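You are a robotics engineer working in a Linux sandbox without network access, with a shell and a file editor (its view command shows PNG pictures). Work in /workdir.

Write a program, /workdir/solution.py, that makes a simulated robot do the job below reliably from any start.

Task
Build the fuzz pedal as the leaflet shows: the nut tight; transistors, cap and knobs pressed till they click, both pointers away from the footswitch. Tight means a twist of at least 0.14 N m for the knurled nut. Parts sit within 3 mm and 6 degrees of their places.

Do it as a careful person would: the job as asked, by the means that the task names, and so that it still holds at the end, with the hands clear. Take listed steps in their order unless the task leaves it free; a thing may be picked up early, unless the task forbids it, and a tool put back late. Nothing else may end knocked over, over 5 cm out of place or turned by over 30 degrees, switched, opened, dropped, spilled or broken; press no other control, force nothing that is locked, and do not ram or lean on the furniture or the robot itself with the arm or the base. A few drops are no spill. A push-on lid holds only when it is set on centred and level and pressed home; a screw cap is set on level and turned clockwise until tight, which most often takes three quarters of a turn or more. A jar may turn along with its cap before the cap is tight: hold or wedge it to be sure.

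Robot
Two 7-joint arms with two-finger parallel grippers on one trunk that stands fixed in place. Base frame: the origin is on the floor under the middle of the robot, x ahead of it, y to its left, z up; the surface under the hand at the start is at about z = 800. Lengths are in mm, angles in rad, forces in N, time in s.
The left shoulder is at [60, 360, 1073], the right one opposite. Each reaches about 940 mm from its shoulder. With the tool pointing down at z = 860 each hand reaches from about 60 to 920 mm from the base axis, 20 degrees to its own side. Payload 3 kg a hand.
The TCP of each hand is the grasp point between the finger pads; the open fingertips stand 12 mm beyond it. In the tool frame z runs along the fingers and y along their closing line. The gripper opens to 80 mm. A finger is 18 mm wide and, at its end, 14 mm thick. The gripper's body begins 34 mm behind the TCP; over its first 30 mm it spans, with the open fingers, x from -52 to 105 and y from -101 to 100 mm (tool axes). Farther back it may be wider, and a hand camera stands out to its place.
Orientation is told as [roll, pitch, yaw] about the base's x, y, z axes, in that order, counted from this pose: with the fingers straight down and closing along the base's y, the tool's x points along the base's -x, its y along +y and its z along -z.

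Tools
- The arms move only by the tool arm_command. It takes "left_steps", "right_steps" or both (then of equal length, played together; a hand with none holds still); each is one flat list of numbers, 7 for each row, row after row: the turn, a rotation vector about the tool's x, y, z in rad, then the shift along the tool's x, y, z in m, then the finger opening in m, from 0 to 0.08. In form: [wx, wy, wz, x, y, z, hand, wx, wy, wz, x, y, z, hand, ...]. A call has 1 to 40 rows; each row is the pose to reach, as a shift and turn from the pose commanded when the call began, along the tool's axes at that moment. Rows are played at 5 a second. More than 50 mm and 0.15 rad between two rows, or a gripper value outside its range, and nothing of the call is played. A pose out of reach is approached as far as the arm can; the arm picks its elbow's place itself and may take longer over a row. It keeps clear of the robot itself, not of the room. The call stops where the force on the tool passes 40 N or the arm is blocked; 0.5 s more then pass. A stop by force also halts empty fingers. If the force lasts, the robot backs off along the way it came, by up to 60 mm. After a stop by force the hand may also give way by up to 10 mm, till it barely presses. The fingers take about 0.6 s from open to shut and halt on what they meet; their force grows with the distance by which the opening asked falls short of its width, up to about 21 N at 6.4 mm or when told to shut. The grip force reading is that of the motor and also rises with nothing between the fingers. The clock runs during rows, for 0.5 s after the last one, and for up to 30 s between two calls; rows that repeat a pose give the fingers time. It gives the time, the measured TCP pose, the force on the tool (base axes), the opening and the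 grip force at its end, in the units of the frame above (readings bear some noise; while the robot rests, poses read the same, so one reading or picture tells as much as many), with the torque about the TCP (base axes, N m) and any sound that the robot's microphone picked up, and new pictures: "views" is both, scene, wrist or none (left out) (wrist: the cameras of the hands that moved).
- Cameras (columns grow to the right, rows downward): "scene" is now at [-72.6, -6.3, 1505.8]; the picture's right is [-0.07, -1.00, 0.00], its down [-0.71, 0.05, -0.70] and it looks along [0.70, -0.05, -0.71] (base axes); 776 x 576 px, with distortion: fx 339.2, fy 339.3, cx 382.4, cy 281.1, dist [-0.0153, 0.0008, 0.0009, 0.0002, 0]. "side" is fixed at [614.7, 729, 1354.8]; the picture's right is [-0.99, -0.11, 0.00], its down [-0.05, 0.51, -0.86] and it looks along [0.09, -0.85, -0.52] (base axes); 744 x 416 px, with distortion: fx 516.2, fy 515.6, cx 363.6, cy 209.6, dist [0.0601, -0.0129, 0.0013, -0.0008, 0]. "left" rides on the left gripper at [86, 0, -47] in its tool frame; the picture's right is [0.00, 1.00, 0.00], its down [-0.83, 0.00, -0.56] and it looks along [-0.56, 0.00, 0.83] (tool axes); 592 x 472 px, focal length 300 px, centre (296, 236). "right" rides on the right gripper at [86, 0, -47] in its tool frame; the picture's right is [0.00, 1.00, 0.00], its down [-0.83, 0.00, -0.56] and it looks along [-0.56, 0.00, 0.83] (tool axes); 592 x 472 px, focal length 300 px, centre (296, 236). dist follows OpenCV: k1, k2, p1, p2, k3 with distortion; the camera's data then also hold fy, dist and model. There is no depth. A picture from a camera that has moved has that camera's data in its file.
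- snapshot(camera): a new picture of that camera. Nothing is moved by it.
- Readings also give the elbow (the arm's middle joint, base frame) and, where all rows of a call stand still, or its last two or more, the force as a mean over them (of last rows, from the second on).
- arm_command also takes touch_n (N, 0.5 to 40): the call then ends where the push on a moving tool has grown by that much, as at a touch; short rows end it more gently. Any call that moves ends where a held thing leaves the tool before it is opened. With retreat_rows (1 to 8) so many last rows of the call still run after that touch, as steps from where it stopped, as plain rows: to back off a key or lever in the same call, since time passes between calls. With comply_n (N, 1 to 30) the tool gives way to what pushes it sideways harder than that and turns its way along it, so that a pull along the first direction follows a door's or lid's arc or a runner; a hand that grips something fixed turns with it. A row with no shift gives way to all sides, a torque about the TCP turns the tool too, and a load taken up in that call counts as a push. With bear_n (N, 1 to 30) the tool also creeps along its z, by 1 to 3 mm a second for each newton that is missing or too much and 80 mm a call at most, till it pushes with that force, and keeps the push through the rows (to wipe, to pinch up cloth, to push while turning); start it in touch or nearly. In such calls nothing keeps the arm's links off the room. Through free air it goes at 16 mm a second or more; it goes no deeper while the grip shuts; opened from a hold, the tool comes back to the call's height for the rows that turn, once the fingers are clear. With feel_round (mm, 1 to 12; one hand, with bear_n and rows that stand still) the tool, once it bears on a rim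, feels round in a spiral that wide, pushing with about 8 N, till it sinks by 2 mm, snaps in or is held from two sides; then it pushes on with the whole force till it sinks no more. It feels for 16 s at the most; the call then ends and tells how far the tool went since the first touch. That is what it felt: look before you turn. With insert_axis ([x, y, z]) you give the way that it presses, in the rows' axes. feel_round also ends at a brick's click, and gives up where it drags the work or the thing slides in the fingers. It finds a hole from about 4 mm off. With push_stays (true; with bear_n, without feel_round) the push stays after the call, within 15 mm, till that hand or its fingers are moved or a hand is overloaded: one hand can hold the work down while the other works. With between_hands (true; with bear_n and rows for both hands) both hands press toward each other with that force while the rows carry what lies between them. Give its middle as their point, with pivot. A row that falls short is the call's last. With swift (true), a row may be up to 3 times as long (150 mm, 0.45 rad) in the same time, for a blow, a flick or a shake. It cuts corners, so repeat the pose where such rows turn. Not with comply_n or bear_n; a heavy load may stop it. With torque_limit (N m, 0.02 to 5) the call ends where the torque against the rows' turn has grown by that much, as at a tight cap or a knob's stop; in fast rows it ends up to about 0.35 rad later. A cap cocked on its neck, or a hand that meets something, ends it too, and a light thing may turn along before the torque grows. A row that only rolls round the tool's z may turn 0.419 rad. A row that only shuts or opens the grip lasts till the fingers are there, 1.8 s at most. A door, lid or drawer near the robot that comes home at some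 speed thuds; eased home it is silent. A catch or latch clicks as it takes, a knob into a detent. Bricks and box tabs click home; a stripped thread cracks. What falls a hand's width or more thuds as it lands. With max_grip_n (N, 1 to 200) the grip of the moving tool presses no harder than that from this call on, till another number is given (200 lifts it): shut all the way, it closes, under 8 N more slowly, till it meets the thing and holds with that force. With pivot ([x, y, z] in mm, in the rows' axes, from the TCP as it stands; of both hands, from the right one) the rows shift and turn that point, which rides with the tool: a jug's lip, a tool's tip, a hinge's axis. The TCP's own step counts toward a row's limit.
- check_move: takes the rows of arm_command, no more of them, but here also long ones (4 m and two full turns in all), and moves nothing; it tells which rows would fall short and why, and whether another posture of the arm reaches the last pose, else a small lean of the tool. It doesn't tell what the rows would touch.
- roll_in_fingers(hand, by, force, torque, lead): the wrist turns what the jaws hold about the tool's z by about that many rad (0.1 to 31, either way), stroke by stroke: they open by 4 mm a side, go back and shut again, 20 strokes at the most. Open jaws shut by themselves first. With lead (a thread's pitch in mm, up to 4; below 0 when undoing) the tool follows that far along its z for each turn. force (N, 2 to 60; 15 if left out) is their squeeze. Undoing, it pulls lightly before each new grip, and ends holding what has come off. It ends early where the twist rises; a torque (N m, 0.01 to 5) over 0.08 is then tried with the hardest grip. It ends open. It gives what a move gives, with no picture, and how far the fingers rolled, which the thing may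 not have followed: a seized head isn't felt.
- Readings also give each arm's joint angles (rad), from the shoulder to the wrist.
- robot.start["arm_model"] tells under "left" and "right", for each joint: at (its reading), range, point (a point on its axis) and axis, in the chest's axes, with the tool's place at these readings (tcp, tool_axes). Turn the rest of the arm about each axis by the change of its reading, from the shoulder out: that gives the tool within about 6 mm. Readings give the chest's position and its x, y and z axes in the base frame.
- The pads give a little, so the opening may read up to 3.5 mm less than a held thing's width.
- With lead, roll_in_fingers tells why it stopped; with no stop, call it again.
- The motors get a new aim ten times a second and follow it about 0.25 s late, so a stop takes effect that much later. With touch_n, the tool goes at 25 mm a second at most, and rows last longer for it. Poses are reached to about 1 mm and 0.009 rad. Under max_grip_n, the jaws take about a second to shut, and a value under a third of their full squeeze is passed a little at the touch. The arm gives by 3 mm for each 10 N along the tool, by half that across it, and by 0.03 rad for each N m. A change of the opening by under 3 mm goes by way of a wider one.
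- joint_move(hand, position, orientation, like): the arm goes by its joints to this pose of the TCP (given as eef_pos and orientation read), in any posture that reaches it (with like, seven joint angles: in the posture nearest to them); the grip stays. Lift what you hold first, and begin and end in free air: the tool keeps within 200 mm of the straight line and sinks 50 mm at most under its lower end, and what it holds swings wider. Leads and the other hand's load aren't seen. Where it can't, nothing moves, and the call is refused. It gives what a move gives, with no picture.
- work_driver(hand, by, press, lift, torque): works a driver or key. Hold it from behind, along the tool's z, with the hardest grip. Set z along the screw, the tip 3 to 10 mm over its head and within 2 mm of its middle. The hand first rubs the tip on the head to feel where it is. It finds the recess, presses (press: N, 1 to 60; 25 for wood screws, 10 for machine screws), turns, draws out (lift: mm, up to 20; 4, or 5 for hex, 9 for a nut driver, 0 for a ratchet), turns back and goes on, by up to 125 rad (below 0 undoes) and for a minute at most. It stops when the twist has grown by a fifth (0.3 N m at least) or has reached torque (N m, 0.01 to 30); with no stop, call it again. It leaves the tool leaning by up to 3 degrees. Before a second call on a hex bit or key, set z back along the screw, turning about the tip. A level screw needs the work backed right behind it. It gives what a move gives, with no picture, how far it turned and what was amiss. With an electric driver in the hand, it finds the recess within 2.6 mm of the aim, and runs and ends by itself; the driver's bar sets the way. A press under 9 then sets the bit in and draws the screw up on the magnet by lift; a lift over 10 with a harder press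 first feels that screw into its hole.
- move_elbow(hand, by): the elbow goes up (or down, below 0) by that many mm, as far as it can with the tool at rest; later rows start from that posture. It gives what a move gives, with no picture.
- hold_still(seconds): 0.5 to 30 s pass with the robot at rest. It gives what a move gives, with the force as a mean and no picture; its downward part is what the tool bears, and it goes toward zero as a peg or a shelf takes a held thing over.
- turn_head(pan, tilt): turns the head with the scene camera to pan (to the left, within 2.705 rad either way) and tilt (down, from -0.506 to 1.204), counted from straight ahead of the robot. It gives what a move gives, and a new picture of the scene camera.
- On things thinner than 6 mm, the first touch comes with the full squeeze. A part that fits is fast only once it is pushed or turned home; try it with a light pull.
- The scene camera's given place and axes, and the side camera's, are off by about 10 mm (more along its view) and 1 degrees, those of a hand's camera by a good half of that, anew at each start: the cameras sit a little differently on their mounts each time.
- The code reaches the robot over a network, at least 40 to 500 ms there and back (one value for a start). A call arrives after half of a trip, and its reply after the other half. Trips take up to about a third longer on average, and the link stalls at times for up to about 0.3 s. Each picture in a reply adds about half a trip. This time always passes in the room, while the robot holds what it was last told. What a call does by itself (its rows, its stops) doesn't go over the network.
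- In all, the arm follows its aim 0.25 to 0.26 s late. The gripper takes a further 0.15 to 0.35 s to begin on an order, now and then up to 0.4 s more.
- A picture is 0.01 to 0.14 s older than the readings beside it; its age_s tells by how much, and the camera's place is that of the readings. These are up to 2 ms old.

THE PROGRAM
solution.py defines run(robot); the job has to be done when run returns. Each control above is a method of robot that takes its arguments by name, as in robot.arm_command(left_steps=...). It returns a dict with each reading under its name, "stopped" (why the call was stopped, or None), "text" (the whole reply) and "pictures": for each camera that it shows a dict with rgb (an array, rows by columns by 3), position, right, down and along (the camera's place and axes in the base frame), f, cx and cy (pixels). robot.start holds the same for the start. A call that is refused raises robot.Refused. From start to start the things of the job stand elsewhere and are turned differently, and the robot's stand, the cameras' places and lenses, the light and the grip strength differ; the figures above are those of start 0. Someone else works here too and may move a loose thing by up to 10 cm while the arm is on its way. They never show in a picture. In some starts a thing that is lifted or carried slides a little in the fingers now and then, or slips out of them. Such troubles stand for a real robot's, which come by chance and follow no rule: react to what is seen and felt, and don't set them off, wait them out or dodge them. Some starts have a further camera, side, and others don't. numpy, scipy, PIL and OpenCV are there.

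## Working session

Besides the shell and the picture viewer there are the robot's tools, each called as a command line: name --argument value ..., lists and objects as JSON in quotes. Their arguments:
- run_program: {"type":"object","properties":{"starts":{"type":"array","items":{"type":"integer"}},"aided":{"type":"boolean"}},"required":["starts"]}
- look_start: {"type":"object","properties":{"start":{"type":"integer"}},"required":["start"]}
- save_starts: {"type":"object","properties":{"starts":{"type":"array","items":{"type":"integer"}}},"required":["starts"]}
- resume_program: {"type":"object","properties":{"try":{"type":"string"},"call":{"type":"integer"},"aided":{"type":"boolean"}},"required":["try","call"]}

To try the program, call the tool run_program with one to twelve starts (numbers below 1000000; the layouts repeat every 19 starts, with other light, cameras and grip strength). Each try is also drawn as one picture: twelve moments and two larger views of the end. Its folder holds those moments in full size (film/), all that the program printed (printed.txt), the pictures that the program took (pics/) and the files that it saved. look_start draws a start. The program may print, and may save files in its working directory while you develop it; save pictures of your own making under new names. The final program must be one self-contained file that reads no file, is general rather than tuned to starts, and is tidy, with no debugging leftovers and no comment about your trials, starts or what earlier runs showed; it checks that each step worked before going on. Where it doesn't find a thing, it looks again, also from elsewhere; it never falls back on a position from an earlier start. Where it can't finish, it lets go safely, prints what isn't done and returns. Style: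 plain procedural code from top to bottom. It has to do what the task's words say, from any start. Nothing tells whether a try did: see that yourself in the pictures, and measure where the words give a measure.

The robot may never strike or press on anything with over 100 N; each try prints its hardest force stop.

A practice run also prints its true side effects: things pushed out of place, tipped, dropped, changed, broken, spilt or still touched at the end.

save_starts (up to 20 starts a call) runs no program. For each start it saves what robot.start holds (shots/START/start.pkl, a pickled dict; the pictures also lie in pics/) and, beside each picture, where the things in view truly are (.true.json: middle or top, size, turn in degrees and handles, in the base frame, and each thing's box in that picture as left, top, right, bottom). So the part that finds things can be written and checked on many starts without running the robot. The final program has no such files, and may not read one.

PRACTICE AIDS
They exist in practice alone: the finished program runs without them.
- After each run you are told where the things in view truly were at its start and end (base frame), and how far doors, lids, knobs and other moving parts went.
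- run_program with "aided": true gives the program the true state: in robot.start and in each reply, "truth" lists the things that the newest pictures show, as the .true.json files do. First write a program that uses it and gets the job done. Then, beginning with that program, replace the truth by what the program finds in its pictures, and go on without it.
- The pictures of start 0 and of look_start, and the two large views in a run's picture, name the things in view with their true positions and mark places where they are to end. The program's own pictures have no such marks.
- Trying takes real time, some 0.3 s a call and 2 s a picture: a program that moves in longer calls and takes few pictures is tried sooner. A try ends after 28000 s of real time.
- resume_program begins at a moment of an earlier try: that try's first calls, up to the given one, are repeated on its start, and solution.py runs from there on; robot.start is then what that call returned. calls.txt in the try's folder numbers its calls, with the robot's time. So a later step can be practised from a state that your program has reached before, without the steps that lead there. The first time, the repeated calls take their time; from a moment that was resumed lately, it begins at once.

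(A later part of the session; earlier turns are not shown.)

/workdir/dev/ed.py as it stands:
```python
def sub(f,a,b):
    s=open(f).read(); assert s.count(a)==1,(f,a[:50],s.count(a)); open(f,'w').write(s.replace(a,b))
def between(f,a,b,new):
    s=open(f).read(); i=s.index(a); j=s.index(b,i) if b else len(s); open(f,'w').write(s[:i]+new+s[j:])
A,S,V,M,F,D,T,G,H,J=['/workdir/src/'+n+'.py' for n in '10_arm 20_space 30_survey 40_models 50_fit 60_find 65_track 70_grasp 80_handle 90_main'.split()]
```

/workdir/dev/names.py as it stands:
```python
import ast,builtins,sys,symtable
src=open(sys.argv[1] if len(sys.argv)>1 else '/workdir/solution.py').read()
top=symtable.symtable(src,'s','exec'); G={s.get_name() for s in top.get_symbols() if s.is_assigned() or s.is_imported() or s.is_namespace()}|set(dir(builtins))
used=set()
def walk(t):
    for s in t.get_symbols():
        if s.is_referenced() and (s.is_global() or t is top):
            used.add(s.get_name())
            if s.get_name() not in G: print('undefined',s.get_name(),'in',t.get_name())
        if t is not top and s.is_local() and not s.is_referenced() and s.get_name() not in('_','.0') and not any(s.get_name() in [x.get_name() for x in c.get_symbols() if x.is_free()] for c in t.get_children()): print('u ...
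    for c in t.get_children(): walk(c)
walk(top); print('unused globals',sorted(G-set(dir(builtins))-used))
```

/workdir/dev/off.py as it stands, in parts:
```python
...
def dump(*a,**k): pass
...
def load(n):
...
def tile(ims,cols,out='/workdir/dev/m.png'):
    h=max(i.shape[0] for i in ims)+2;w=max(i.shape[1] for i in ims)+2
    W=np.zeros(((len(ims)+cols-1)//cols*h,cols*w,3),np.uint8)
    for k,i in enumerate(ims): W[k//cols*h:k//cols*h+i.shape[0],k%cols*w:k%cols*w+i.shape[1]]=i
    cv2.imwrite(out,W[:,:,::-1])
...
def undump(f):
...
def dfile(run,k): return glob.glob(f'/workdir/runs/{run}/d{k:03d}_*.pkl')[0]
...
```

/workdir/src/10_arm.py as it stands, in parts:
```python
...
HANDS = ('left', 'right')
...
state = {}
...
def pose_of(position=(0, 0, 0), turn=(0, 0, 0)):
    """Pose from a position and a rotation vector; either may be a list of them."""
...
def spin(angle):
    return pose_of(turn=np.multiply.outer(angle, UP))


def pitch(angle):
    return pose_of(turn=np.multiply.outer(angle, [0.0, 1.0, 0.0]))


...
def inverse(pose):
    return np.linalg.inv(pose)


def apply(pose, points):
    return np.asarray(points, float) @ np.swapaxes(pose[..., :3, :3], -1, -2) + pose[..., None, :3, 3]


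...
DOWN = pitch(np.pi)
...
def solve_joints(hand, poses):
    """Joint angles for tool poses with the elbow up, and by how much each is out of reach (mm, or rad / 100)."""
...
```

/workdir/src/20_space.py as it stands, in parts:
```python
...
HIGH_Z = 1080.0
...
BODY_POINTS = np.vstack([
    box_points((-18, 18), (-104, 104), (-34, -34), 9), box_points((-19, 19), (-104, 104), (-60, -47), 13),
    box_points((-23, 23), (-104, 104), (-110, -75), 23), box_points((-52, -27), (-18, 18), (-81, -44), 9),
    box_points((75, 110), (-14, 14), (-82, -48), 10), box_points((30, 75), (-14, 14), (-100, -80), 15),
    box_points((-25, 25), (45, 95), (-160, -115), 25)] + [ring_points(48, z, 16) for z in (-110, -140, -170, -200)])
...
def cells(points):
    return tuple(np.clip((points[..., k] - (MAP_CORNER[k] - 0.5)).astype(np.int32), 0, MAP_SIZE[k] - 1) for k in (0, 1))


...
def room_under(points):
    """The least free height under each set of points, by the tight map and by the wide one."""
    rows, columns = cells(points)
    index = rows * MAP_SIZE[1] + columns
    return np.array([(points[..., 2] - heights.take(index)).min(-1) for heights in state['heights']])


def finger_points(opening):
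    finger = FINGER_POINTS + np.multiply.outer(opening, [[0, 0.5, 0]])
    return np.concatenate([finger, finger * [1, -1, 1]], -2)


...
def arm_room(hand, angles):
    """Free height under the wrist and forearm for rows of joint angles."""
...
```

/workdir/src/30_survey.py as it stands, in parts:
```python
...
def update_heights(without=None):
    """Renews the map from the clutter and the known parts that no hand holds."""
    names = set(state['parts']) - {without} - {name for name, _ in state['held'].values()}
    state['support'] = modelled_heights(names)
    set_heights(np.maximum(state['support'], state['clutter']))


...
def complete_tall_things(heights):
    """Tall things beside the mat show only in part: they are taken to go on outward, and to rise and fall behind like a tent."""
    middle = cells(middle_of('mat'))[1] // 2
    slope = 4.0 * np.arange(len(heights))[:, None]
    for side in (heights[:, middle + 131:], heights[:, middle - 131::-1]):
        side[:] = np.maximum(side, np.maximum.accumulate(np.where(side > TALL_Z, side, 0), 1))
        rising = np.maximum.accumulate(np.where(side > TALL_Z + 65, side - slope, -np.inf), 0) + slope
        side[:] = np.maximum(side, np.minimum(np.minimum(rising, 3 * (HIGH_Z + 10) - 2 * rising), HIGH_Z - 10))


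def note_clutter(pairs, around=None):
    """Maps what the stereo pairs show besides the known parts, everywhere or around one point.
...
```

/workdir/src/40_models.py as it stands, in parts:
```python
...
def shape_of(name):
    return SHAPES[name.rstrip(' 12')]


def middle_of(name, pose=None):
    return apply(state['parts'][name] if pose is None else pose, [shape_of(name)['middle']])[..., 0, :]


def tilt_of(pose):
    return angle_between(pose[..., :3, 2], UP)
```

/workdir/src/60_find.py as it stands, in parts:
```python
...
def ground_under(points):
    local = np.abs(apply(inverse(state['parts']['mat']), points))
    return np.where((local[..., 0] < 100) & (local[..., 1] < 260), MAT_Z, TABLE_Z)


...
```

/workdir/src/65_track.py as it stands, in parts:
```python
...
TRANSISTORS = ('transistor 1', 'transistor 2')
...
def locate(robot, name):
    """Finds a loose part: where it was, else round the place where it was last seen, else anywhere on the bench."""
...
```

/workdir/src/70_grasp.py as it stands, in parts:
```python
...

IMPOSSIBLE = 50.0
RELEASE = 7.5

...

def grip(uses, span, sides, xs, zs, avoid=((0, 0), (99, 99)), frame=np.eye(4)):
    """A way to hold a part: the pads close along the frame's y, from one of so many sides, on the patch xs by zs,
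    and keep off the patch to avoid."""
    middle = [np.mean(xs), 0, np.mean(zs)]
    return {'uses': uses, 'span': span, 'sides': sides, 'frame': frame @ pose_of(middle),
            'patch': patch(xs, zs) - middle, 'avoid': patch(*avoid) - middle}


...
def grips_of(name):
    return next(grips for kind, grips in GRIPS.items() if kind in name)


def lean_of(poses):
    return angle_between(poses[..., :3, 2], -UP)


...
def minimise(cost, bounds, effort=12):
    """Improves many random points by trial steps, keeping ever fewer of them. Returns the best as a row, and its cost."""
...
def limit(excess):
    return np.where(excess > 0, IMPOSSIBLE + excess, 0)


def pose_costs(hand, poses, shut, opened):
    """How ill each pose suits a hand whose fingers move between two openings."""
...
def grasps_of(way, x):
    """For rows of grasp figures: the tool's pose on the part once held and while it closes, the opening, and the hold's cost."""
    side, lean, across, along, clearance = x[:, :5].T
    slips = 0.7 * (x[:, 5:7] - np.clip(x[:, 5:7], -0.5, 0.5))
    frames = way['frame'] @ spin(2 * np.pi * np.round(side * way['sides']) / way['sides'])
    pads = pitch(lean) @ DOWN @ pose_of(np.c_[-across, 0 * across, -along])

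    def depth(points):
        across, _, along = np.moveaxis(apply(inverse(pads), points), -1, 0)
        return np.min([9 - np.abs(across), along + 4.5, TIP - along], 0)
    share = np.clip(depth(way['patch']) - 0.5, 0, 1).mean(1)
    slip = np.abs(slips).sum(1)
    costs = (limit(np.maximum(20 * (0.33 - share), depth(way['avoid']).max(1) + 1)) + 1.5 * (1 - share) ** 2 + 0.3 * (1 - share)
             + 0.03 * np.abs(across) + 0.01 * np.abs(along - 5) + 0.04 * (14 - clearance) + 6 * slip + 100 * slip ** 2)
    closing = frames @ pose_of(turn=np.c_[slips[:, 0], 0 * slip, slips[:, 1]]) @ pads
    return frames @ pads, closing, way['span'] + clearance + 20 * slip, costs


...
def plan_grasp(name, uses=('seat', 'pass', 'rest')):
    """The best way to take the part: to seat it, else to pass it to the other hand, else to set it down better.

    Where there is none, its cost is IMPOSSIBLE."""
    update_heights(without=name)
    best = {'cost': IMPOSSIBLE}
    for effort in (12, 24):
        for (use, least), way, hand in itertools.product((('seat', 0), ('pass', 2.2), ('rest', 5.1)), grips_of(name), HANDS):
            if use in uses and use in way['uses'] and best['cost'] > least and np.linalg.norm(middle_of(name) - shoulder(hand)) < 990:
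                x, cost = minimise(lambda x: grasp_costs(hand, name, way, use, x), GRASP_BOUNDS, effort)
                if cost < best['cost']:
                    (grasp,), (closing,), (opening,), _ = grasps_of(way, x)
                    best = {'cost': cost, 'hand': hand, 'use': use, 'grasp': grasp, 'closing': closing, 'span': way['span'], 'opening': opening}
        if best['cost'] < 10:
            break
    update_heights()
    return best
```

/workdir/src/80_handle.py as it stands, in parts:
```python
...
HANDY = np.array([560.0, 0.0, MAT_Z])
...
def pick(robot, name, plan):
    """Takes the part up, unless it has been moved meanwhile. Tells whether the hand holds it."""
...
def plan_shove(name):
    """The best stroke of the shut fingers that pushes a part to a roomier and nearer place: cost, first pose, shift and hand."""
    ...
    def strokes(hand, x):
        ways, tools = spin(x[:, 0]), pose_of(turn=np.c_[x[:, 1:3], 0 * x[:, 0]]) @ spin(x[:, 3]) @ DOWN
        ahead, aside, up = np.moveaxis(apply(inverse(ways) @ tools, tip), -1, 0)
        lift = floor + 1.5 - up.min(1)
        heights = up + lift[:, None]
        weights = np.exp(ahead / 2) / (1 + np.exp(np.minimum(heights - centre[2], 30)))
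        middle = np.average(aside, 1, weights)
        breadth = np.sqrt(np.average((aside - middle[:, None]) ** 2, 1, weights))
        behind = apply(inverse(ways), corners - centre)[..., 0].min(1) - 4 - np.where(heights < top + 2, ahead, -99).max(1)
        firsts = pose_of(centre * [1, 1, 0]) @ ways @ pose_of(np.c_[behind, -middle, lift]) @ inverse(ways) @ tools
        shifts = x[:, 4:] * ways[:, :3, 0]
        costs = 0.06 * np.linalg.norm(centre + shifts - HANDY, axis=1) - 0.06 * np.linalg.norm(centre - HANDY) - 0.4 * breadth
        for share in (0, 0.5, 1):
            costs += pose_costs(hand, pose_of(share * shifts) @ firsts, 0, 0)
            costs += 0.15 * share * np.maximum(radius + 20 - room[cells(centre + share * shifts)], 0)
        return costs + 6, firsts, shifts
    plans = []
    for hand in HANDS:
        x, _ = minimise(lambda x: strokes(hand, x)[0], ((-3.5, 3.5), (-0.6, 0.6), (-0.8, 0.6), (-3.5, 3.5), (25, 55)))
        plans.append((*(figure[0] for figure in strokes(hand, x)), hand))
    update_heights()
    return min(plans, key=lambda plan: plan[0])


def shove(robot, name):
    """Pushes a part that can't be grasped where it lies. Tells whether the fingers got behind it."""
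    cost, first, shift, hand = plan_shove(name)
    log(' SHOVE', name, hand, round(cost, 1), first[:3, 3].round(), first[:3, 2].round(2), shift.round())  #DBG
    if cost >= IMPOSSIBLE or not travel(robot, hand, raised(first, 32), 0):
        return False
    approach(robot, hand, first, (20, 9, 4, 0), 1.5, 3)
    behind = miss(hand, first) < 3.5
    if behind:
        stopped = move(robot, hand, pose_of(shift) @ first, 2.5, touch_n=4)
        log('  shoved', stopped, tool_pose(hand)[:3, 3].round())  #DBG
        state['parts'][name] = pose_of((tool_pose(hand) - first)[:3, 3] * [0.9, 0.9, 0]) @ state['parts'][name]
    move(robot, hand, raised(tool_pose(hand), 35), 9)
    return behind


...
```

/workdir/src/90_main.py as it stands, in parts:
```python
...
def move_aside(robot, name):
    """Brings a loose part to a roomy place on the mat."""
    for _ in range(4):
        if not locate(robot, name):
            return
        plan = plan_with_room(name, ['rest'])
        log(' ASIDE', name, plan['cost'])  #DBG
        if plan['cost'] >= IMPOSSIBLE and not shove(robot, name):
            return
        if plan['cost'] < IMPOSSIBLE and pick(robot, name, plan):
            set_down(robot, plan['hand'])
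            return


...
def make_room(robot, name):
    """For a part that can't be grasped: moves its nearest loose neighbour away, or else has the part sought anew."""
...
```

View /workdir/dev/m.png

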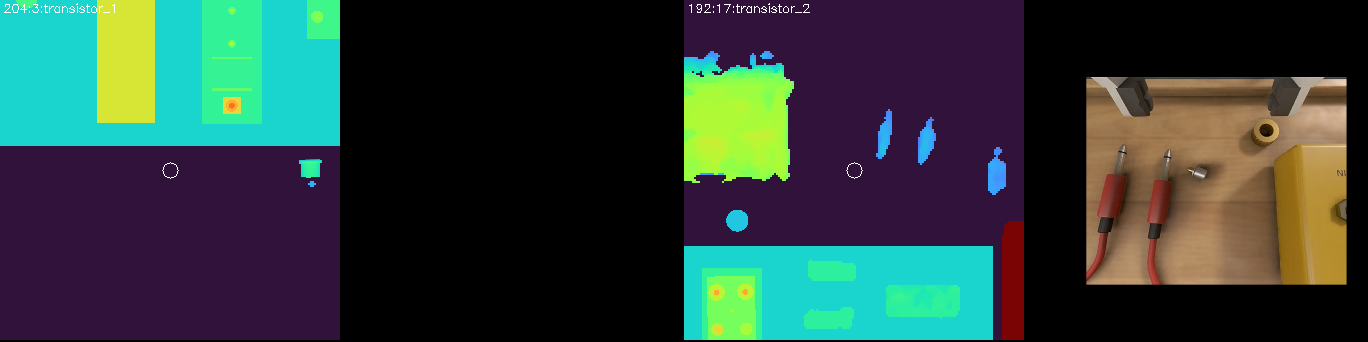

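```bash
cd /workdir; export OMP_NUM_THREADS=1; cat > dev/t_y.py <<'E'
exec(open('/workdir/dev/off.py').read())
exec(open('/workdir/src/90_main.py').read())
np.set_printoptions(precision=2,suppress=True,linewidth=220)
log=lambda *a:None
run=sys.argv[1]; d=undump(dfile(run,1)); state['misses']=[]; state['clutter'][:]=0; note_clutter(d['pairs']); cl=state['clutter'].copy()
e=undump(dfile(run,int(sys.argv[2]))); state['misses']=[]; state['clutter']=cl; n=e['name']; state['parts'][n]=P=e['pose']; note_clutter(e['pairs'],middle_of(n))
pickle.dump((dict(state),n),open('/workdir/dev/cache/shove_%s.pkl'%run,'wb'))
update_heights(without=n); c=middle_of(n); i,j=cells(c); R=170
Hh=np.pad(np.maximum(state['clutter'],state['support']),R,constant_values=800)[i:i+2*R,j:j+2*R][::-1,::-1]
im=cv2.applyColorMap(np.uint8(np.clip(np.sqrt((Hh-800).clip(0))*15,0,255)),cv2.COLORMAP_TURBO)[:,:,::-1].copy()
cv2.circle(im,(R,R),8,(255,255,255),1)
tile([cv2.resize(im,None,fx=1.4,fy=1.4)]+[v['rgb'] for v in e['views'][::2]],3)
E
python3 dev/t_y.py 036_start192 17; python3 dev/t_y.py 036_start204 3
```

```text
(no output)
```

View /workdir/dev/m.png

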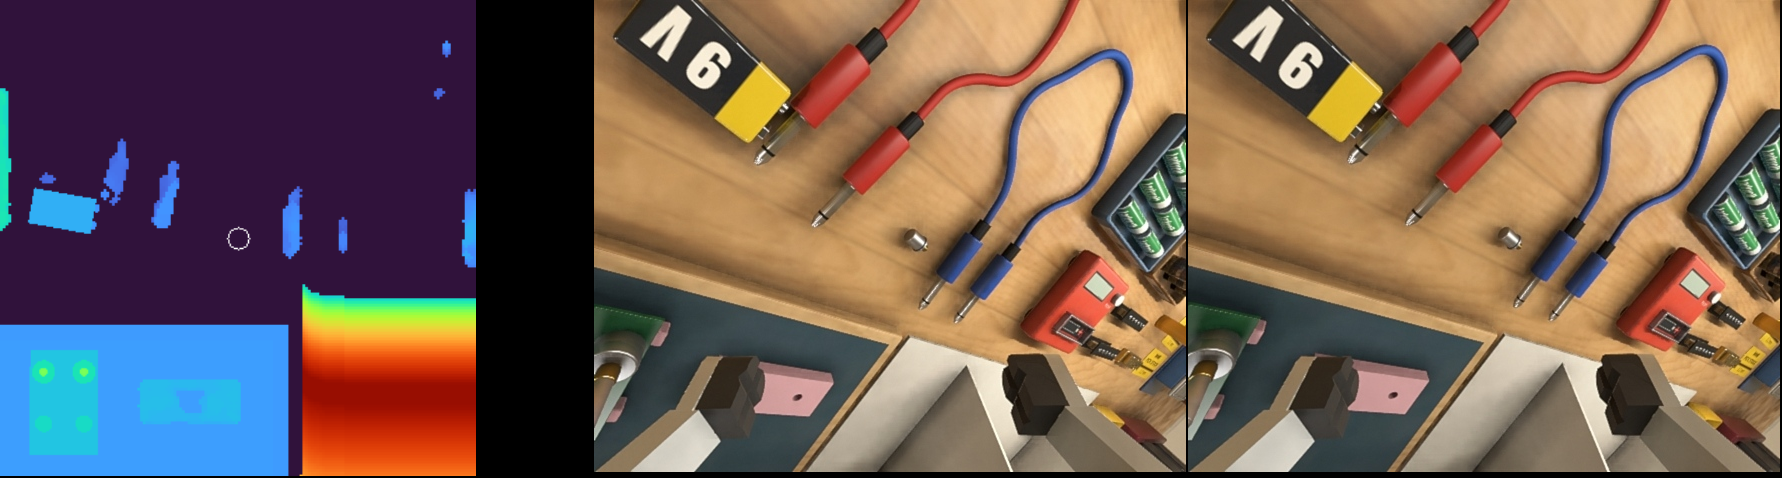

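```bash
cd /workdir; export OMP_NUM_THREADS=1; grep -n "def grid_of" -A3 src/*.py; cat > dev/t_z.py <<'E'
exec(open('/workdir/dev/off.py').read())
np.set_printoptions(precision=1,suppress=True,linewidth=220)
log=lambda *a:None
for run in sys.argv[1:]:
    s,n=pickle.load(open('/workdir/dev/cache/shove_%s.pkl'%run,'rb')); state.clear(); state.update(s)
    update_heights(without=n); c=middle_of(n); t=time.time()
    steps=np.arange(-60,61,15.)
    M=np.zeros((9,9))
    tools=np.array([spin(a)@pitch(l)@DOWN for a in np.arange(16)*np.pi/8 for l in (-0.7,-0.35,0,0.35,0.7)])
    for i,dx in enumerate(steps):
        for j,dy in enumerate(steps):
            p=pose_of((c[0]+dx,c[1]+dy,max(ground_under(c[None]+[dx,dy,0])[0],800)+18))@tools
            k=np.min([pose_costs(h,p,10,24) for h in HANDS],0).reshape(2,8,5).min((0,2))
            M[i,j]=(k<5).sum()
    print(run,c,time.time()-t); print(M[::-1,::-1].astype(int))
E
python3 dev/t_z.py 036_start204 036_start192
```

```text
src/60_find.py:130:def grid_of(xs, ys, zs):
src/60_find.py-131-    return np.array(list(itertools.product(xs, ys, zs)), float)
src/60_find.py-132-
src/60_find.py-133-
036_start204 [ 877.  -173.8  805.4] 2.418771743774414
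[[0 0 0 0 0 0 0 0 0]
 [0 0 0 0 0 0 0 0 0]
 [0 0 0 0 0 0 0 0 0]
 [0 0 0 0 0 0 0 0 0]
 [0 0 0 0 0 0 0 0 0]
 [2 0 1 0 0 0 0 0 0]
 [3 1 1 0 1 0 0 0 0]
 [1 0 0 0 0 0 0 0 0]
 [0 0 0 0 0 0 0 0 0]]
036_start192 [ 941.3 -171.8  805.4] 2.279876947402954
[[0 0 0 0 0 0 0 0 0]
 [0 0 0 0 0 0 0 0 0]
 [0 0 0 0 0 0 0 0 0]
 [0 0 0 0 0 0 0 0 0]
 [0 0 0 0 0 0 0 0 0]
 [0 0 1 1 1 1 0 1 0]
 [0 0 1 1 1 1 3 2 1]
 [0 0 4 4 4 4 4 3 1]
 [1 1 1 2 2 2 2 0 0]]
```

```bash
cd /workdir; export OMP_NUM_THREADS=1; cat > dev/t_z.py <<'E'
exec(open('/workdir/dev/off.py').read())
np.set_printoptions(precision=2,suppress=True,linewidth=220)
log=lambda *a:None
for run in sys.argv[1:]:
    s,n=pickle.load(open('/workdir/dev/cache/shove_%s.pkl'%run,'rb')); state.clear(); state.update(s)
    update_heights(without=n); c=middle_of(n); t=time.time()
    print(run,c)
    for a in np.arange(-8,8)*np.pi/16:
        def poses(x): 
            T=spin(a+np.pi*np.round(x[:,3]))@pose_of(turn=np.c_[x[:,1],0*x[:,1],0*x[:,1]])@pitch(x[:,0])@DOWN
            return pose_of(c)@T@pose_of(np.c_[x[:,2],0*x[:,2],-x[:,4]])
        x,cost=minimise(lambda x:pose_costs('right',poses(x),10,24),((-1.1,1.1),(-0.4,0.4),(-7,7),(0,1),(0,11)),6)
        P=poses(x); ang,bey=solve_joints('right',P)
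        print(round(np.degrees(a)),round(cost,1),x[0],'beyond',bey.round(1),'fing',room_under(apply(P,finger_points(24)))[0],'body',room_under(apply(P,BODY_POINTS))[0],'arm',arm_room('right',ang))
E
python3 dev/t_z.py 036_start204 036_start192
```

```text
036_start204 [ 876.99 -173.83  805.39]
-90 74.4 [ 0.32 -0.23  5.72  0.72 11.  ] beyond [6.7] fing [-3.08] body [2.59] arm [40.14]
-79 63.5 [ 0.37 -0.2   7.    0.99 11.  ] beyond [2.3] fing [-1.88] body [3.47] arm [51.25]
-68 58.0 [ 0.47 -0.13  7.    0.68 11.  ] beyond [2.] fing [-0.26] body [14.79] arm [36.64]
-56 2.6 [ 0.9  -0.03  6.93  1.    9.55] beyond [-0.7] fing [1.08] body [2.8] arm [8.66]
-45 123.0 [ 0.93  0.31  5.58  0.6  11.  ] beyond [8.3] fing [-6.14] body [-15.56] arm [-5.36]
-34 197.2 [ 0.21  0.3   7.    0.51 11.  ] beyond [57.1] fing [-4.2] body [-51.62] arm [4.89]
-22 120.2 [ 0.21  0.27  6.73  0.52 11.  ] beyond [38.8] fing [-3.47] body [-3.11] arm [44.19]
-11 82.7 [-0.29 -0.26 -5.47  0.33 11.  ] beyond [10.9] fing [-3.78] body [3.5] arm [52.51]
0 79.6 [ 0.25  0.3  -0.14  0.73 10.98] beyond [1.7] fing [-5.95] body [4.92] arm [49.98]
11 77.8 [-0.23 -0.36 -7.    0.4  11.  ] beyond [1.1] fing [-5.69] body [7.58] arm [49.87]
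22 81.7 [-0.15 -0.37 -6.42  0.01 11.  ] beyond [2.1] fing [-6.05] body [6.98] arm [50.28]
34 92.5 [-0.01  0.36 -3.22  0.6  10.8 ] beyond [10.1] fing [-5.45] body [-0.74] arm [39.95]
45 95.9 [-0.05  0.35  5.94  0.7  11.  ] beyond [13.6] fing [-5.61] body [-0.44] arm [40.5]
56 92.6 [-0.18  0.29 -5.28  0.9  11.  ] beyond [19.6] fing [-4.35] body [3.07] arm [42.17]
68 102.6 [-0.3   0.18 -6.12  0.52 11.  ] beyond [41.3] fing [-1.48] body [12.26] arm [20.93]
79 84.8 [ 0.28 -0.23  5.68  0.18 11.  ] beyond [16.1] fing [-3.01] body [2.04] arm [41.89]
036_start192 [ 941.31 -171.78  805.36]
-90 107.8 [-0.23 -0.3  -7.    0.6  11.  ] beyond [35.3] fing [-4.29] body [1.99] arm [43.99]
-79 109.1 [ 0.   -0.33  6.71  0.9  11.  ] beyond [34.4] fing [-4.69] body [1.96] arm [44.14]
-68 109.0 [ 0.26 -0.29  6.92  0.72 11.  ] beyond [37.3] fing [-4.11] body [2.5] arm [43.91]
-56 100.9 [ 0.52 -0.23  7.    0.92 11.  ] beyond [33.8] fing [-2.8] body [2.68] arm [36.59]
-45 83.0 [ 0.74 -0.16  7.    0.69 11.  ] beyond [23.] fing [-1.2] body [2.52] arm [22.83]
-34 67.4 [ 0.8  -0.14  7.    0.87 11.  ] beyond [8.9] fing [-0.72] body [2.08] arm [8.85]
-22 53.1 [ 0.81 -0.06  6.82  0.66 11.  ] beyond [2.1] fing [1.07] body [2.3] arm [0.43]
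-11 1.3 [ 0.76 -0.07  6.78  0.7  11.  ] beyond [-1.5] fing [1.] body [6.08] arm [4.56]
0 1.1 [ 0.75  0.06  7.    0.66 11.  ] beyond [-1.9] fing [1.29] body [7.4] arm [6.91]
11 57.4 [ 0.71  0.13  6.27  0.7  11.  ] beyond [-2.7] fing [-0.91] body [8.64] arm [16.31]
22 61.7 [ 0.69  0.18  7.    0.83 10.92] beyond [-3.4] fing [-1.97] body [1.95] arm [23.71]
34 73.5 [ 0.51  0.18  6.83  0.73 11.  ] beyond [11.5] fing [-1.63] body [8.23] arm [35.45]
45 55.6 [0.84 0.06 7.   0.67 9.96] beyond [1.9] fing [0.59] body [6.45] arm [18.55]
56 67.0 [ 0.77  0.11  7.    0.76 11.  ] beyond [10.] fing [-0.06] body [6.18] arm [20.84]
68 83.7 [ 0.64  0.2   7.    0.76 11.  ] beyond [19.7] fing [-2.16] body [2.02] arm [29.61]
79 99.2 [ 0.49  0.24  6.9   0.51 10.91] beyond [30.8] fing [-3.25] body [1.95] arm [37.24]
```

```bash
cd /workdir; export OMP_NUM_THREADS=1; cp -r src dev/src_ctx10; cat > /tmp/e1.py <<'E'
exec(open('/workdir/dev/ed.py').read())
sub(V,"3 * (HIGH_Z + 10) - 2 * rising","3 * HIGH_Z - 2 * rising")
sub(G,"def grip(uses, span, sides, xs, zs, avoid=((0, 0), (99, 99)), frame=np.eye(4)):","def grip(uses, span, sides, xs, zs, avoid=((0, 0), (99, 99)), frame=np.eye(4), cost=0):")
sub(G,"'sides': sides, 'frame': frame @ pose_of(middle),","'sides': sides, 'frame': frame @ pose_of(middle), 'cost': cost,")
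sub(G,"+ 6 * slip + 100 * slip ** 2)","+ 6 * slip + 100 * slip ** 2 + way['cost'])")
sub(G,'''def lean_of(poses):''','''def pinch(name):
    """A last resort for a lying transistor: the pads close on it from any side, and turn it as they may."""
    return grip(['rest'], 15, 720, (-3, 3), (-1, 2), frame=inverse(state['parts'][name]) @ pose_of(middle_of(name)), cost=3)


def lean_of(poses):''')
sub(G,'''    best = {'cost': IMPOSSIBLE}
''','''    best = {'cost': IMPOSSIBLE}
    ways = grips_of(name) + [pinch(name)] * bool(name in TRANSISTORS and tilt_of(state['parts'][name]) > 1)
''')
sub(G,"('rest', 5.1)), grips_of(name), HANDS):","('rest', 5.1)), ways, HANDS):")
sub(G,"best['cost'] > least and","best['cost'] > least + way['cost'] and")
sub(H,'''        costs = 0.06 * np.linalg.norm(centre + shifts - HANDY, axis=1) - 0.06 * np.linalg.norm(centre - HANDY) - 0.4 * breadth
''','''        farther = np.linalg.norm(centre + shifts - HANDY, axis=1) - np.linalg.norm(centre - HANDY)
        costs = limit(farther) + 0.1 * farther - 0.4 * breadth
''')
sub(H,"((-3.5, 3.5), (-0.6, 0.6), (-0.8, 0.6), (-3.5, 3.5), (25, 55)))","((-3.5, 3.5), (-0.7, 0.7), (-0.9, 0.6), (-3.5, 3.5), (22, 55)), 16)")
E
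python3 /tmp/e1.py; cat > dev/t_z.py <<'E'
exec(open('/workdir/dev/off.py').read())
np.set_printoptions(precision=2,suppress=True,linewidth=220)
log=lambda *a:None
for run in sys.argv[1:]:
    s,n=pickle.load(open('/workdir/dev/cache/shove_%s.pkl'%run,'rb')); state.clear(); state.update(s)
    c=middle_of(n); P=state['parts'][n]
    t=time.time(); k,f,s,h=plan_shove(n); print(run,c,h,round(k,1),f[:3,3],'along',f[:3,2],'close',f[:3,1],s,round(time.time()-t))
    for yaw in (0,0,0.8,1.6,2.4):
        state['parts'][n]=pose_of(c)@spin(yaw)@pose_of(-c)@P; t=time.time(); p=plan_grasp(n); 
        print('  ',yaw,p.get('use'),round(p['cost'],1),p.get('span'),p.get('opening'),'hand' in p and (state['parts'][n]@p['closing'])[:3,1:].T.round(2).tolist(),round(time.time()-t))
E
python3 dev/t_y.py 036_start192 17; python3 dev/t_y.py 036_start204 3; python3 dev/t_z.py 036_start204 036_start192
```

```text
036_start204 [ 876.99 -173.83  805.39] right 65.4 [ 886.31 -143.47  821.02] along [ 0.41 -0.34 -0.85] close [ 0.05 -0.92  0.39] [ -7.63 -20.64   0.  ] 12
   0 rest 11.8 15 27.080598138276585 [[-0.82, -0.57, -0.03], [0.45, -0.61, -0.65], [873.87, -169.85, 816.68]] 13
   0 rest 11.8 15 28.977973016653213 [[-0.81, -0.58, -0.0], [0.44, -0.62, -0.64], [874.11, -169.8, 815.95]] 13
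   0.8 rest 12.1 15 29.0 [[-0.82, -0.57, -0.0], [0.44, -0.62, -0.65], [874.59, -170.41, 815.96]] 13
   1.6 rest 11.8 15 29.0 [[-0.81, -0.58, -0.0], [0.45, -0.62, -0.64], [874.18, -169.9, 816.04]] 12
   2.4 rest 9.3 16 29.345405195524627 [[-0.83, -0.55, -0.08], [0.47, -0.61, -0.64], [874.35, -171.82, 818.33]] 3
036_start192 [ 941.31 -171.78  805.36] right 4.8 [ 937.54 -200.17  818.81] along [ 0.66 -0.13 -0.74] close [-0.35 -0.93 -0.15] [-5.66 34.26  0.  ] 14
   0 rest 9.8 15 28.997887061616673 [[-0.03, -1.0, 0.0], [0.66, -0.02, -0.75], [937.22, -171.67, 816.67]] 14
   0 rest 9.9 15 28.776695951261168 [[-0.06, -1.0, 0.0], [0.66, -0.04, -0.75], [935.94, -171.45, 816.4]] 4
   0.8 rest 10.0 15 28.977256865528744 [[-0.09, -1.0, 0.0], [0.66, -0.06, -0.75], [935.82, -171.3, 816.32]] 4
   1.6 rest 9.9 15 29.0 [[-0.03, -1.0, -0.0], [0.66, -0.02, -0.75], [937.28, -171.67, 816.66]] 13
   2.4 rest 9.9 15 29.0 [[-0.03, -1.0, -0.0], [0.66, -0.02, -0.75], [937.49, -171.68, 816.65]] 13
```

```bash
cd /workdir; export OMP_NUM_THREADS=1; cat > /tmp/e1.py <<'E'
exec(open('/workdir/dev/ed.py').read())
sub(G,"IMPOSSIBLE = 50.0\n","AWKWARD, IMPOSSIBLE = 15.0, 50.0\n")
sub(J,'''    for _ in range(4):
        if not locate(robot, name):''','''    for _ in range(5):
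        if not locate(robot, name):''')
sub(J,'''        if plan['cost'] >= IMPOSSIBLE and not shove(robot, name):
            return
        if plan['cost'] < IMPOSSIBLE and pick(robot, name, plan):
''','''        if plan['cost'] > AWKWARD and shove(robot, name):
            continue
        if plan['cost'] >= IMPOSSIBLE:
            return
        if pick(robot, name, plan):
''')
sub(J,'''    if plan['cost'] >= IMPOSSIBLE and not shove(robot, name):
        make_room(robot, name)
''','''    if plan['cost'] > AWKWARD and shove(robot, name):
        return
    if plan['cost'] >= IMPOSSIBLE:
        make_room(robot, name)
''')
sub(H,'''"""Pushes a part that can't be grasped where it lies. Tells whether the fingers got behind it."""
''','''"""Pushes a small part that is hard to grasp where it lies. Tells whether the fingers got behind it."""
    if shape_of(name)['size'].max() > 60:
        return False
''')
sub('/workdir/dev/A',"'ASIDE','NO',","'ASIDE','SHOVE','shoved','set','NO',")
sub('/workdir/dev/A',"show=m[0]<.5 or m[1]<.25","show=m[0]<.48 or m[1]<.38")
E
python3 /tmp/e1.py; dev/mk.sh; python3 dev/names.py | grep -v unused; cat src/50_fit.py src/60_find.py
```

```text
# ---------------------------------------------------------------- fitting shapes to pictures

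FINGER = shape([block('black', (-9.5, 9.5), (-0.3, 15.5), (-5, TIP + 0.5)), block('black', (-11, 11), (6, 28), (-60, -4.5))], 50)
SLIDING = (99, 99, 0.01, 1e-4, 1e-4, 9)
LEVEL = (99, 99, 99, 1e-4, 1e-4, 9)
WIDE = (4, 2.5, 1.5, 1, 0.7)
MAT_TINT = np.array([4.14, -0.21, 0.05])
# Against the mat: log brightness and its spread, the two ends of a range of (log r/g, log b/g), and its width.
COLOURS = {'teal': (0, 0.35, (0, 0), (0.05, 0), 0.055), 'wood': (0.5, 0.6, (0.38, -0.32), (0.56, -0.56), 0.06),
           'steel': (0.5, 0.7, (0.2, -0.04), (0.3, -0.18), 0.05), 'grey': (-0.25, 0.45, (0.21, -0.05), (0.3, -0.17), 0.05),
           'black': (-0.8, 0.55, (0.22, -0.03), (0.35, -0.25), 0.08), 'cream': (0.9, 0.5, (0.24, -0.17), (0.32, -0.33), 0.04),
           'blue': (0, 0.7, (0, 0.25), (-0.55, 0.55), 0.12), 'green': (0.2, 0.45, (0, -0.28), (-0.7, -0.68), 0.08),
           'orange': (0.4, 0.55, (0.68, -0.6), (0.88, -1.35), 0.08), 'brass': (0.2, 0.7, (0.4, -0.62), (0.58, -1.15), 0.07),
           'yellow': (0.9, 0.35, (0.33, -0.55), (0.42, -1.7), 0.06), 'tin': (0.5, 0.5, (0.2, -0.04), (0.38, -0.3), 0.05)}


def sample(image, pixels):
    pixels = np.asarray(pixels, np.float32)
    flat = pixels.reshape(len(pixels), -1, 2)
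    return cv2.remap(image, flat, None, cv2.INTER_LINEAR, borderMode=cv2.BORDER_REPLICATE).reshape(pixels.shape[:-1] + (-1,))


def tones(rgb):
    red, green, blue = np.moveaxis(np.log(rgb.astype(np.float32) + 6), -1, 0)
    return np.stack([green, red - green, blue - green], -1)


def likeness(rgb, hand, colour):
    """How surely each pixel has this colour and not that of the wood or the mat, from 0 to 1."""
    tone = tones(rgb) - state['tint'][hand].astype(np.float32)
    fits = {}
    for name in {colour, 'wood', 'teal'}:
        level, spread, first, last, breadth = COLOURS[name]
        span, chroma = np.float32(np.subtract(last, first)), tone[..., 1:] - np.float32(first)
        off = chroma - np.clip(chroma @ span / (span @ span), 0, 1)[..., None] * span
        fits[name] = np.exp(-0.5 * (((tone[..., 0] - level) / spread) ** 2 + (off[..., 0] ** 2 + off[..., 1] ** 2) / breadth ** 2))
    return fits[colour] / (sum(fits.values()) + 0.04)


def in_sight(view, points, name):
    """Which points lie in the picture with neither a finger nor another part in front of them."""
    eye, pixels = camera(view)[:3, 3], project(view, points)
    shown = ((pixels > 3) & (pixels < np.array(view['rgb'].shape[1::-1]) - 4)).all(1)
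    screens = [(shape_of(other), pose) for other, pose in state['parts'].items() if other not in name]
    rays = unit(points - eye)
    for model, pose in screens + [(FINGER, pose) for pose in view['fingers']]:
        middle = pose[:3, :3] @ model['middle'] + pose[:3, 3] - eye
        behind = shown & (middle @ middle - (rays @ middle) ** 2 < model['size'] @ model['size'] / 4)
        if behind.any():
            shown[behind] = first_hit(model, pose, [eye], points[behind] + 0.6 * UP) == 1
    return shown


def outline(model, eye):
    """The model's edges as an eye in its own frame sees them: points, directions and lengths."""
    point, piece, first, second = np.swapaxes(model['edges'], 0, 1)
    ray = eye - point
    faces = (np.einsum('ij,ij->i', first, ray) > 0) * 1 + (np.einsum('ij,ij->i', second, ray) > 0)
    keep = np.flatnonzero((faces == 1) | ((faces == 2) & (np.einsum('ij,ij->i', first, second) < 0.5)))
    keep = keep[first_hit(model, np.eye(4), [eye], point[keep]) == 1]
    along = np.sum(piece[keep] * unit(ray[keep]), 1)
    lengths = np.sqrt(np.maximum(np.sum(piece[keep] ** 2, 1) - along ** 2, 0))
    return point[keep], piece[keep], lengths * np.where(faces[keep] == 1, 1, 0.7)


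def surface(model, eye):
    """The model's surface as an eye in its own frame sees it: points, colours and areas."""
    point, normal = np.swapaxes(model['skin'], 0, 1)
    facing = np.einsum('ij,ij->i', normal, unit(eye - point))
    keep = np.flatnonzero(facing > 0.15)
    keep = keep[first_hit(model, np.eye(4), [eye], point[keep]) == 1]
    return point[keep], model['colours'][keep], facing[keep] * 2 * model['spacing'] ** 2


def eye_in(pose, view):
    return pose[:3, :3].T @ (camera(view)[:3, 3] - pose[:3, 3])


def shown_edges(view, name, pose):
    points, pieces, lengths = outline(shape_of(name), eye_in(pose, view))
    shown = in_sight(view, apply(pose, points), name)
    return points[shown], pieces[shown], lengths[shown]


def nearest_edges(view, pose, points, pieces, reach):
    """For each edge piece: its normal in the picture, how far along it the best edge lies, and how clear that is (0 to 1)."""
    pixels = project(view, apply(pose, points))
    along = unit(project(view, apply(pose, points + 0.1 * pieces)) - pixels)
    normals = along[:, ::-1] * [1, -1]
    count = int(np.ceil(4 * reach)) + 3
    steps = 0.5 * np.arange(-count, count + 1)
    spots = pixels[:, None, None] + steps[:, None, None] * normals[:, None, None] + along[:, None, None] * [[-1], [0], [1]]
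    profile = sample(view['rgb'], spots).mean(2)
    slope = np.linalg.norm(profile[:, 3:] - profile[:, :-3], axis=2)
    before, middle, after = slope[:, :-2], slope[:, 1:-1], slope[:, 2:]
    steps = steps[2:-3] + 0.25 + np.clip(0.25 * (after - before) / np.maximum(2 * middle - before - after, 1e-3), -0.25, 0.25)
    clearness = middle / (middle + 6 + 0.15 * profile.mean((1, 2))[:, None]) * (middle >= np.maximum(before, after))
    best = np.arange(len(steps)), np.argmax(clearness ** 2 * np.exp(-0.5 * (steps / reach) ** 2), 1)
    return normals, steps[best], clearness[best]


def refine(name, start, views, reaches=(2.5, 1.5, 1, 0.7), spreads=(99,) * 6, axes=np.eye(4)):
    """Moves the part's model till its edges lie on those of the pictures.

    The six spreads (shifts and turns along the given axes) hold it near its starting pose."""
    pose, frame = start, axes.copy()
    for reach in reaches:
        edges = [shown_edges(view, name, pose) for view in views]
        for _ in range(2):
            frame[:3, 3] = middle_of(name, pose)
            back = np.r_[(middle_of(name, start) - frame[:3, 3]) @ frame[:3, :3], turn_of(start @ inverse(pose)) @ frame[:3, :3]]
            rows, errors = [np.diag([0.3] * 3 + [3.0] * 3), np.diag(np.divide(1, spreads))], [np.zeros(6), back / spreads]
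            for view, (points, pieces, lengths) in zip(views, edges):
                if len(points) > 4:
                    normals, distances, clearness = nearest_edges(view, pose, points, pieces, reach)
                    placed = apply(pose, points)
                    nudged = project(view, placed + 0.1 * frame[:3, :3].T[:, None]) - project(view, placed)
                    pulls = 10 * np.sum(nudged * normals, 2).T
                    weights = np.sqrt(lengths) * clearness / (1 + (distances / reach) ** 2)
                    rows.append(np.c_[pulls, np.cross(apply(inverse(frame), placed), pulls)] * weights[:, None])
                    errors.append(distances * weights)
            step = np.linalg.lstsq(np.vstack(rows), np.concatenate(errors), rcond=None)[0]
            pose = frame @ pose_of(step[:3], step[3:]) @ inverse(frame) @ pose
    return pose


def agreement(name, pose, views):
    """How well the pictures bear out the part at this pose: the share of its edges that they show,
    the share of its surface that has the right colour, and the weight of all this evidence."""
    model = shape_of(name)
    edges, areas = np.array([0, 5.0]), {colour: np.array([0, 1.0]) for colour in set(model['colours'])}
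    for view in views:
        points, pieces, lengths = shown_edges(view, name, pose)
        if len(points) > 4:
            _, distances, clearness = nearest_edges(view, pose, points, pieces, 0.8)
            edges += [np.minimum(2 * clearness, 1) * np.exp(-0.5 * (distances / 0.7) ** 2) @ lengths, lengths.sum()]
        points, colours, patches = surface(model, eye_in(pose, view))
        shown = in_sight(view, apply(pose, points), name)
        for colour in set(colours[shown]):
            these = shown & (colours == colour)
            found = likeness(sample(view['rgb'], project(view, apply(pose, points[these]))), view['hand'], colour)
            areas[colour] += [found @ patches[these], patches[these].sum()]
    area = sum(areas.values())
    return edges[0] / edges[1], area[0] / area[1], edges @ [1, -0.45] + area @ [1, -0.3] / (2 * model['spacing'])


# ---------------------------------------------------------------- finding the parts

LYING = 1.665


def ground_under(points):
    local = np.abs(apply(inverse(state['parts']['mat']), points))
    return np.where((local[..., 0] < 100) & (local[..., 1] < 260), MAT_Z, TABLE_Z)


def colour_spots(name, views, centre, extent, count, taken=()):
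    """The places (and turns) round the centre where the pictures show a lone patch of the part's colour and size,
    outside the parts that are named as taken."""
    model = shape_of(name)
    commonest = max(sorted(set(model['colours'])), key=list(model['colours']).count)
    colours = {'mat': ['teal'], 'battery': ['black', 'yellow', 'cream']}.get(name, [commonest])
    length, breadth, height = model['size']
    step = float(np.clip(min(length, breadth) / 12, 1.5, 5))
    grid = np.stack(np.meshgrid(*[np.arange(-half, half, step) for half in extent], [0.0], indexing='ij'), -1)[:, :, 0] + centre
    lift = {'mat': 0, 'base': 8, 'board': 10, 'cover': 30}.get(name, 0.6 * height)
    grid[..., 2] = MAT_Z if name == 'mat' else ndimage.median_filter(state['support'][cells(grid)], int(16 / step)) + lift
    total, seen = np.zeros((2,) + grid.shape[:2], np.float32)
    for view in views:
        pixels = project(view, grid)
        free = (sample(open_pixels(view), pixels)[..., 0] > 250) * (250 / np.linalg.norm(grid - camera(view)[:3, 3], axis=2)) ** 3
        total += free * np.max([likeness(sample(view['rgb'], pixels), view['hand'], colour) for colour in colours], 0)
        seen += free
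    yaws = np.arange(0, np.pi, np.pi / 24) if max(length, breadth) > 30 else np.zeros(1)
    half = int((np.hypot(length, breadth) / 2 + 10) / step)
    offsets = np.stack(np.meshgrid(*[np.arange(-half, half + 1) * step] * 2, [0.0], indexing='ij'), -1)[:, :, 0]
    scores = []
    for yaw in yaws:
        local = np.abs(apply(spin(-yaw), offsets))
        if len(yaws) > 1:
            outside, sectors = np.maximum(local[..., 0] - length / 2, local[..., 1] - breadth / 2), [True]
        else:
            outside = np.linalg.norm(local, axis=2) - breadth / 2
            sectors = [np.cos(heading(offsets) - angle) ** 2 > 0.75 for angle in np.arange(6) * np.pi / 6]
        inside, rings = outside < 0, [(outside > 3) & (outside < 10) & sector for sector in sectors]
        scores.append(np.min([cv2.filter2D(total / (seen + 0.3), -1, np.float32(inside / inside.sum() - ring / ring.sum()))
                              for ring in rings], 0))
    best = np.max(scores, 0) * (state['clutter'][cells(grid)] < TALL_Z)
    for other in taken:
        local = np.abs(apply(inverse(state['parts'][other]), grid) - shape_of(other)['middle'])[..., :2]
        best[(local < shape_of(other)['size'][:2] / 2 + 2).all(2)] = 0
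    spots = []
    while len(spots) < count and best.max() > 0.06:
        at = np.unravel_index(np.argmax(best), best.shape)
        spots.append(pose_of(grid[at]) @ spin(yaws[np.argmax(np.array(scores)[:, at[0], at[1]])]))
        best[np.linalg.norm(grid - grid[at], axis=2) < max(0.8 * breadth, 14)] = 0
    return spots


def find_mat(views):
    """Finds the work board by its blue-green mat, and takes that colour as each camera's reference."""
    for spot in colour_spots('mat', views, np.array([700.0, 0, 0]), (350, 600), 1):
        pose = spot @ spin(np.pi * (spot[0, 0] < 0))
        pose = refine('mat', pose, views, (8, 5, 3, 2, 1), SLIDING)
        points = apply(pose, box_points((-80, 80), (-240, 240), (0, 0), 12))
        for hand in HANDS:
            colours = np.vstack([sample(view['rgb'], project(view, points))[in_sight(view, points, 'mat')]
                                 for view in views if view['hand'] == hand])
            state['tint'][hand] = np.median(tones(colours[likeness(colours, hand, 'teal') > 0.3]), 0)
        state['parts']['mat'] = pose


def edge_and_colour_maps(view, name, centre, radius, blur):
    """A patch of the picture as maps of edge direction and of each of the part's colours; blank where it is hidden."""
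    eye = camera(view)
    distance = np.linalg.norm(centre - eye[:3, 3])
    aim = unit(centre - eye[:3, 3])
    across = unit(np.cross(eye[:3, 1], aim))
    axes = np.array([across, np.cross(aim, across)])
    steps = np.arange(-radius, radius, 0.6 * blur)
    points = centre + steps[None, :, None] * axes[0] + steps[:, None, None] * axes[1]
    softened = cv2.GaussianBlur(view['rgb'], (0, 0), max(0.3 * blur * view['lens'][0, 0] / distance, 0.3))
    rgb = sample(softened, project(view, points)).astype(np.float32)
    coarse = points[::3, ::3] - eye[:3, 3]
    coarse = eye[:3, 3] + coarse * np.minimum((centre[2] - eye[2, 3]) / coarse[..., 2:], 1)
    shown = cv2.resize(np.float32(in_sight(view, coarse.reshape(-1, 3), name)).reshape(coarse.shape[:2]), rgb.shape[:2])
    dx, dy = cv2.Sobel(rgb, -1, 1, 0, scale=0.25), cv2.Sobel(rgb, -1, 0, 1, scale=0.25)
    strength = (dx * dx + dy * dy).sum(2) + (4 + 0.12 * rgb.mean(2)) ** 2
    maps = {'edge': np.dstack([(dy * dy - dx * dx).sum(2) / strength, -2 * (dx * dy).sum(2) / strength])}
    maps.update({colour: likeness(rgb, view['hand'], colour)[..., None] - 0.3 for colour in set(shape_of(name)['colours'])})
    maps = {key: cv2.GaussianBlur(np.float32(image * shown[..., None]), (0, 0), 1.0) for key, image in maps.items()}

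    def pixels(places):
        rays = places - eye[:3, 3]
        return np.float32((rays @ axes.T * distance / (rays @ aim)[:, None] + radius) / (0.6 * blur))
    return maps, pixels


def search(name, poses, shifts, views, blur):
    """The poses, each moved by the shift that suits the pictures best, the best first."""
    model = shape_of(name)
    centre = middle_of(name, poses).mean(0) + shifts.mean(0)
    radius = np.linalg.norm(model['size']) / 2 + np.linalg.norm(shifts - shifts.mean(0), axis=1).max() + 6
    scores = np.zeros((len(poses), len(shifts)))
    for view in views:
        maps, pixels = edge_and_colour_maps(view, name, centre, radius, blur)
        moves = (pixels(centre + shifts) - pixels(centre[None]))[:, None]
        for score, pose in zip(scores, poses):
            points, pieces, lengths = outline(model, eye_in(pose, view))
            spots = pixels(apply(pose, points))
            angles = 2 * heading(pixels(apply(pose, points + pieces)) - spots)
            weights = np.float32(np.c_[np.cos(angles), np.sin(angles)] * lengths[:, None])
            score += sample(maps['edge'], spots + moves).reshape(len(shifts), -1) @ weights.ravel()
            points, colours, areas = surface(model, eye_in(pose, view))
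            for colour in set(colours):
                these = colours == colour
                found = sample(maps[colour], pixels(apply(pose, points[these])) + moves)[..., 0]
                score += found @ areas[these] / (2 * model['spacing'])
    return (pose_of(shifts[scores.argmax(1)]) @ poses)[np.argsort(-scores.max(1))]


def resting_turns(name, yaw):
    """The ways in which the part may lie."""
    around = np.arange(24) * np.pi / 12
    if name in ('base', 'board', 'cover', 'battery'):
        yaws = around if name == 'battery' else yaw + np.add.outer([0, np.pi], [-0.14, -0.07, 0, 0.07, 0.14]).ravel()
        tilts = ((0, 0), (0.35, 0), (-0.35, 0), (0, 0.35), (0, -0.35), (np.pi / 2, 0), (-np.pi / 2, 0), (np.pi, 0))
        return (spin(yaws)[:, None] @ pose_of(turn=np.c_[tilts, [0] * 8][:1 if name == 'base' else 8])).reshape(-1, 4, 4)
    tilts = pitch(np.array([0.4, 0.75, np.pi / 2] if name == 'nut' else [0.4, 0.75, 1.65, 2.5]))
    tilted = (spin(around)[:, None] @ tilts).reshape(-1, 4, 4)
    return np.concatenate([spin(around if 'knob' in name else around[:1]), tilted] + [DOWN[None]] * (name != 'nut'))


def grid_of(xs, ys, zs):
    return np.array(list(itertools.product(xs, ys, zs)), float)


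def rested(name, pose, tilt, views):
    """The fit of a part that stands level or lies at this tilt: on the ground, if it is near it."""
    model = shape_of(name)
    axis = np.cross(UP, pose[:3, 2])
    turn = pose_of(turn=unit(axis) * (tilt - tilt_of(pose))) @ pose_of(turn=turn_of(pose))
    pose = pose_of(middle_of(name, pose)) @ turn @ pose_of(-model['middle'])
    gap = apply(pose, model['corners'])[:, 2].min() - state['support'][cells(middle_of(name, pose))]
    if abs(gap) < 2:
        return refine(name, raised(pose, -gap), views, spreads=SLIDING)
    return refine(name, pose, views, spreads=LEVEL)


def sunk(name, pose):
    """Whether the part would lie mostly within what is known to be under it."""
    skin = apply(pose, shape_of(name)['skin'][:, 0])
    return np.median(state['support'][cells(skin)]) > skin[:, 2].mean()


def best_fit(name, poses, views, guesses):
    """Fits the guesses, the first few poses that differ from each other, and the first of each tilt.

    Returns the best fit and its agreement with the pictures."""
    axes = slice(2, 3) if shape_of(name)['size'].max() < 30 else slice(0, 3)
    fits, tilts = [], []
    while len(poses):
        fits.append(refine(name, poses[0], views, WIDE))
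        tilts.append(tilt_of(poses[0]))
        poses = poses[np.abs(poses - poses[0])[:, :3, axes].max((1, 2)) > 0.28]
        if len(fits) >= 3:
            poses = poses[np.abs(np.subtract.outer(tilt_of(poses), tilts)).min(1) > 0.5]
    fits += [refine(name, pose, views, WIDE) for pose in guesses]
    marks = [(0, 0, -np.inf) if sunk(name, pose) else agreement(name, pose, views) for pose in fits]
    pose, mark = max(zip(fits, marks), key=lambda fit: fit[1][2])
    for tilt in (0, LYING) if 'transistor' in name else (0,):
        if abs(tilt_of(pose) - tilt) < 0.2:
            resting = rested(name, pose, tilt, views)
            resting_mark = agreement(name, resting, views)
            if resting_mark[0] > mark[0] - 0.1:
                return resting, resting_mark
    return pose, mark


def fit_at(name, spot, views, *guesses):
    """The part's pose near a spot on the bench or at a guessed pose, and how well the pictures bear it out."""
    model = shape_of(name)
    centre = spot[:3, 3]
    blur = float(np.clip(model['size'].max() / 15, 1.2, 2.5))
    poses = resting_turns(name, heading(spot[:3, 0])) @ pose_of(-model['middle'])
    grounds = np.sort(state['support'][cells(centre + ring_points(model['size'].max() / 2, 0, 12))])[:-2]
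    lowest = apply(poses, model['corners'])[..., 2].min(1)
    poses = pose_of(np.c_[np.tile(centre[:2], (len(poses), 1)), grounds.min() - lowest]) @ poses
    offsets = np.arange(-5, 6) * blur
    lifts = np.arange(0, np.ptp(grounds) + (10 if name in ('board', 'battery') else 4), 2.9)
    return best_fit(name, search(name, poses, grid_of(offsets, offsets, lifts), views[::2], blur), views, guesses)


def true_to_pointer(pose, views):
    """A knob's pose, turned so that the line on its top runs as the pictures show it."""
    turns = np.arange(-0.4, 0.4, 0.005)
    strip = grid_of(np.linspace(-3.2, 3.2, 17), np.linspace(-2.2, 2.2, 23), [0])
    points = apply(pose @ pose_of((5.2, 0, 16.8)) @ spin(turns), strip)
    sharpness = 0
    for view in views:
        profiles = sample(view['rgb'].astype(np.float32), project(view, points)).reshape(len(turns), 17, 23, 3).mean(1)
        sharpness += np.sum(np.diff(profiles, axis=1) ** 2, (1, 2))
    return pose @ spin(turns[np.argmax(ndimage.gaussian_filter1d(sharpness, 6))])


def best_views(name, centre, views, count=5):
    """The nearest pictures that show the place freely."""
    points = centre + ring_points(shape_of(name)['size'].max() / 2.5, 0, 8)
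    costs = [np.linalg.norm(camera(view)[:3, 3] - centre) / (in_sight(view, points, name).mean() ** 2 + 0.01) for view in views]
    return [views[i] for i in np.argsort(costs)[:count]]
```

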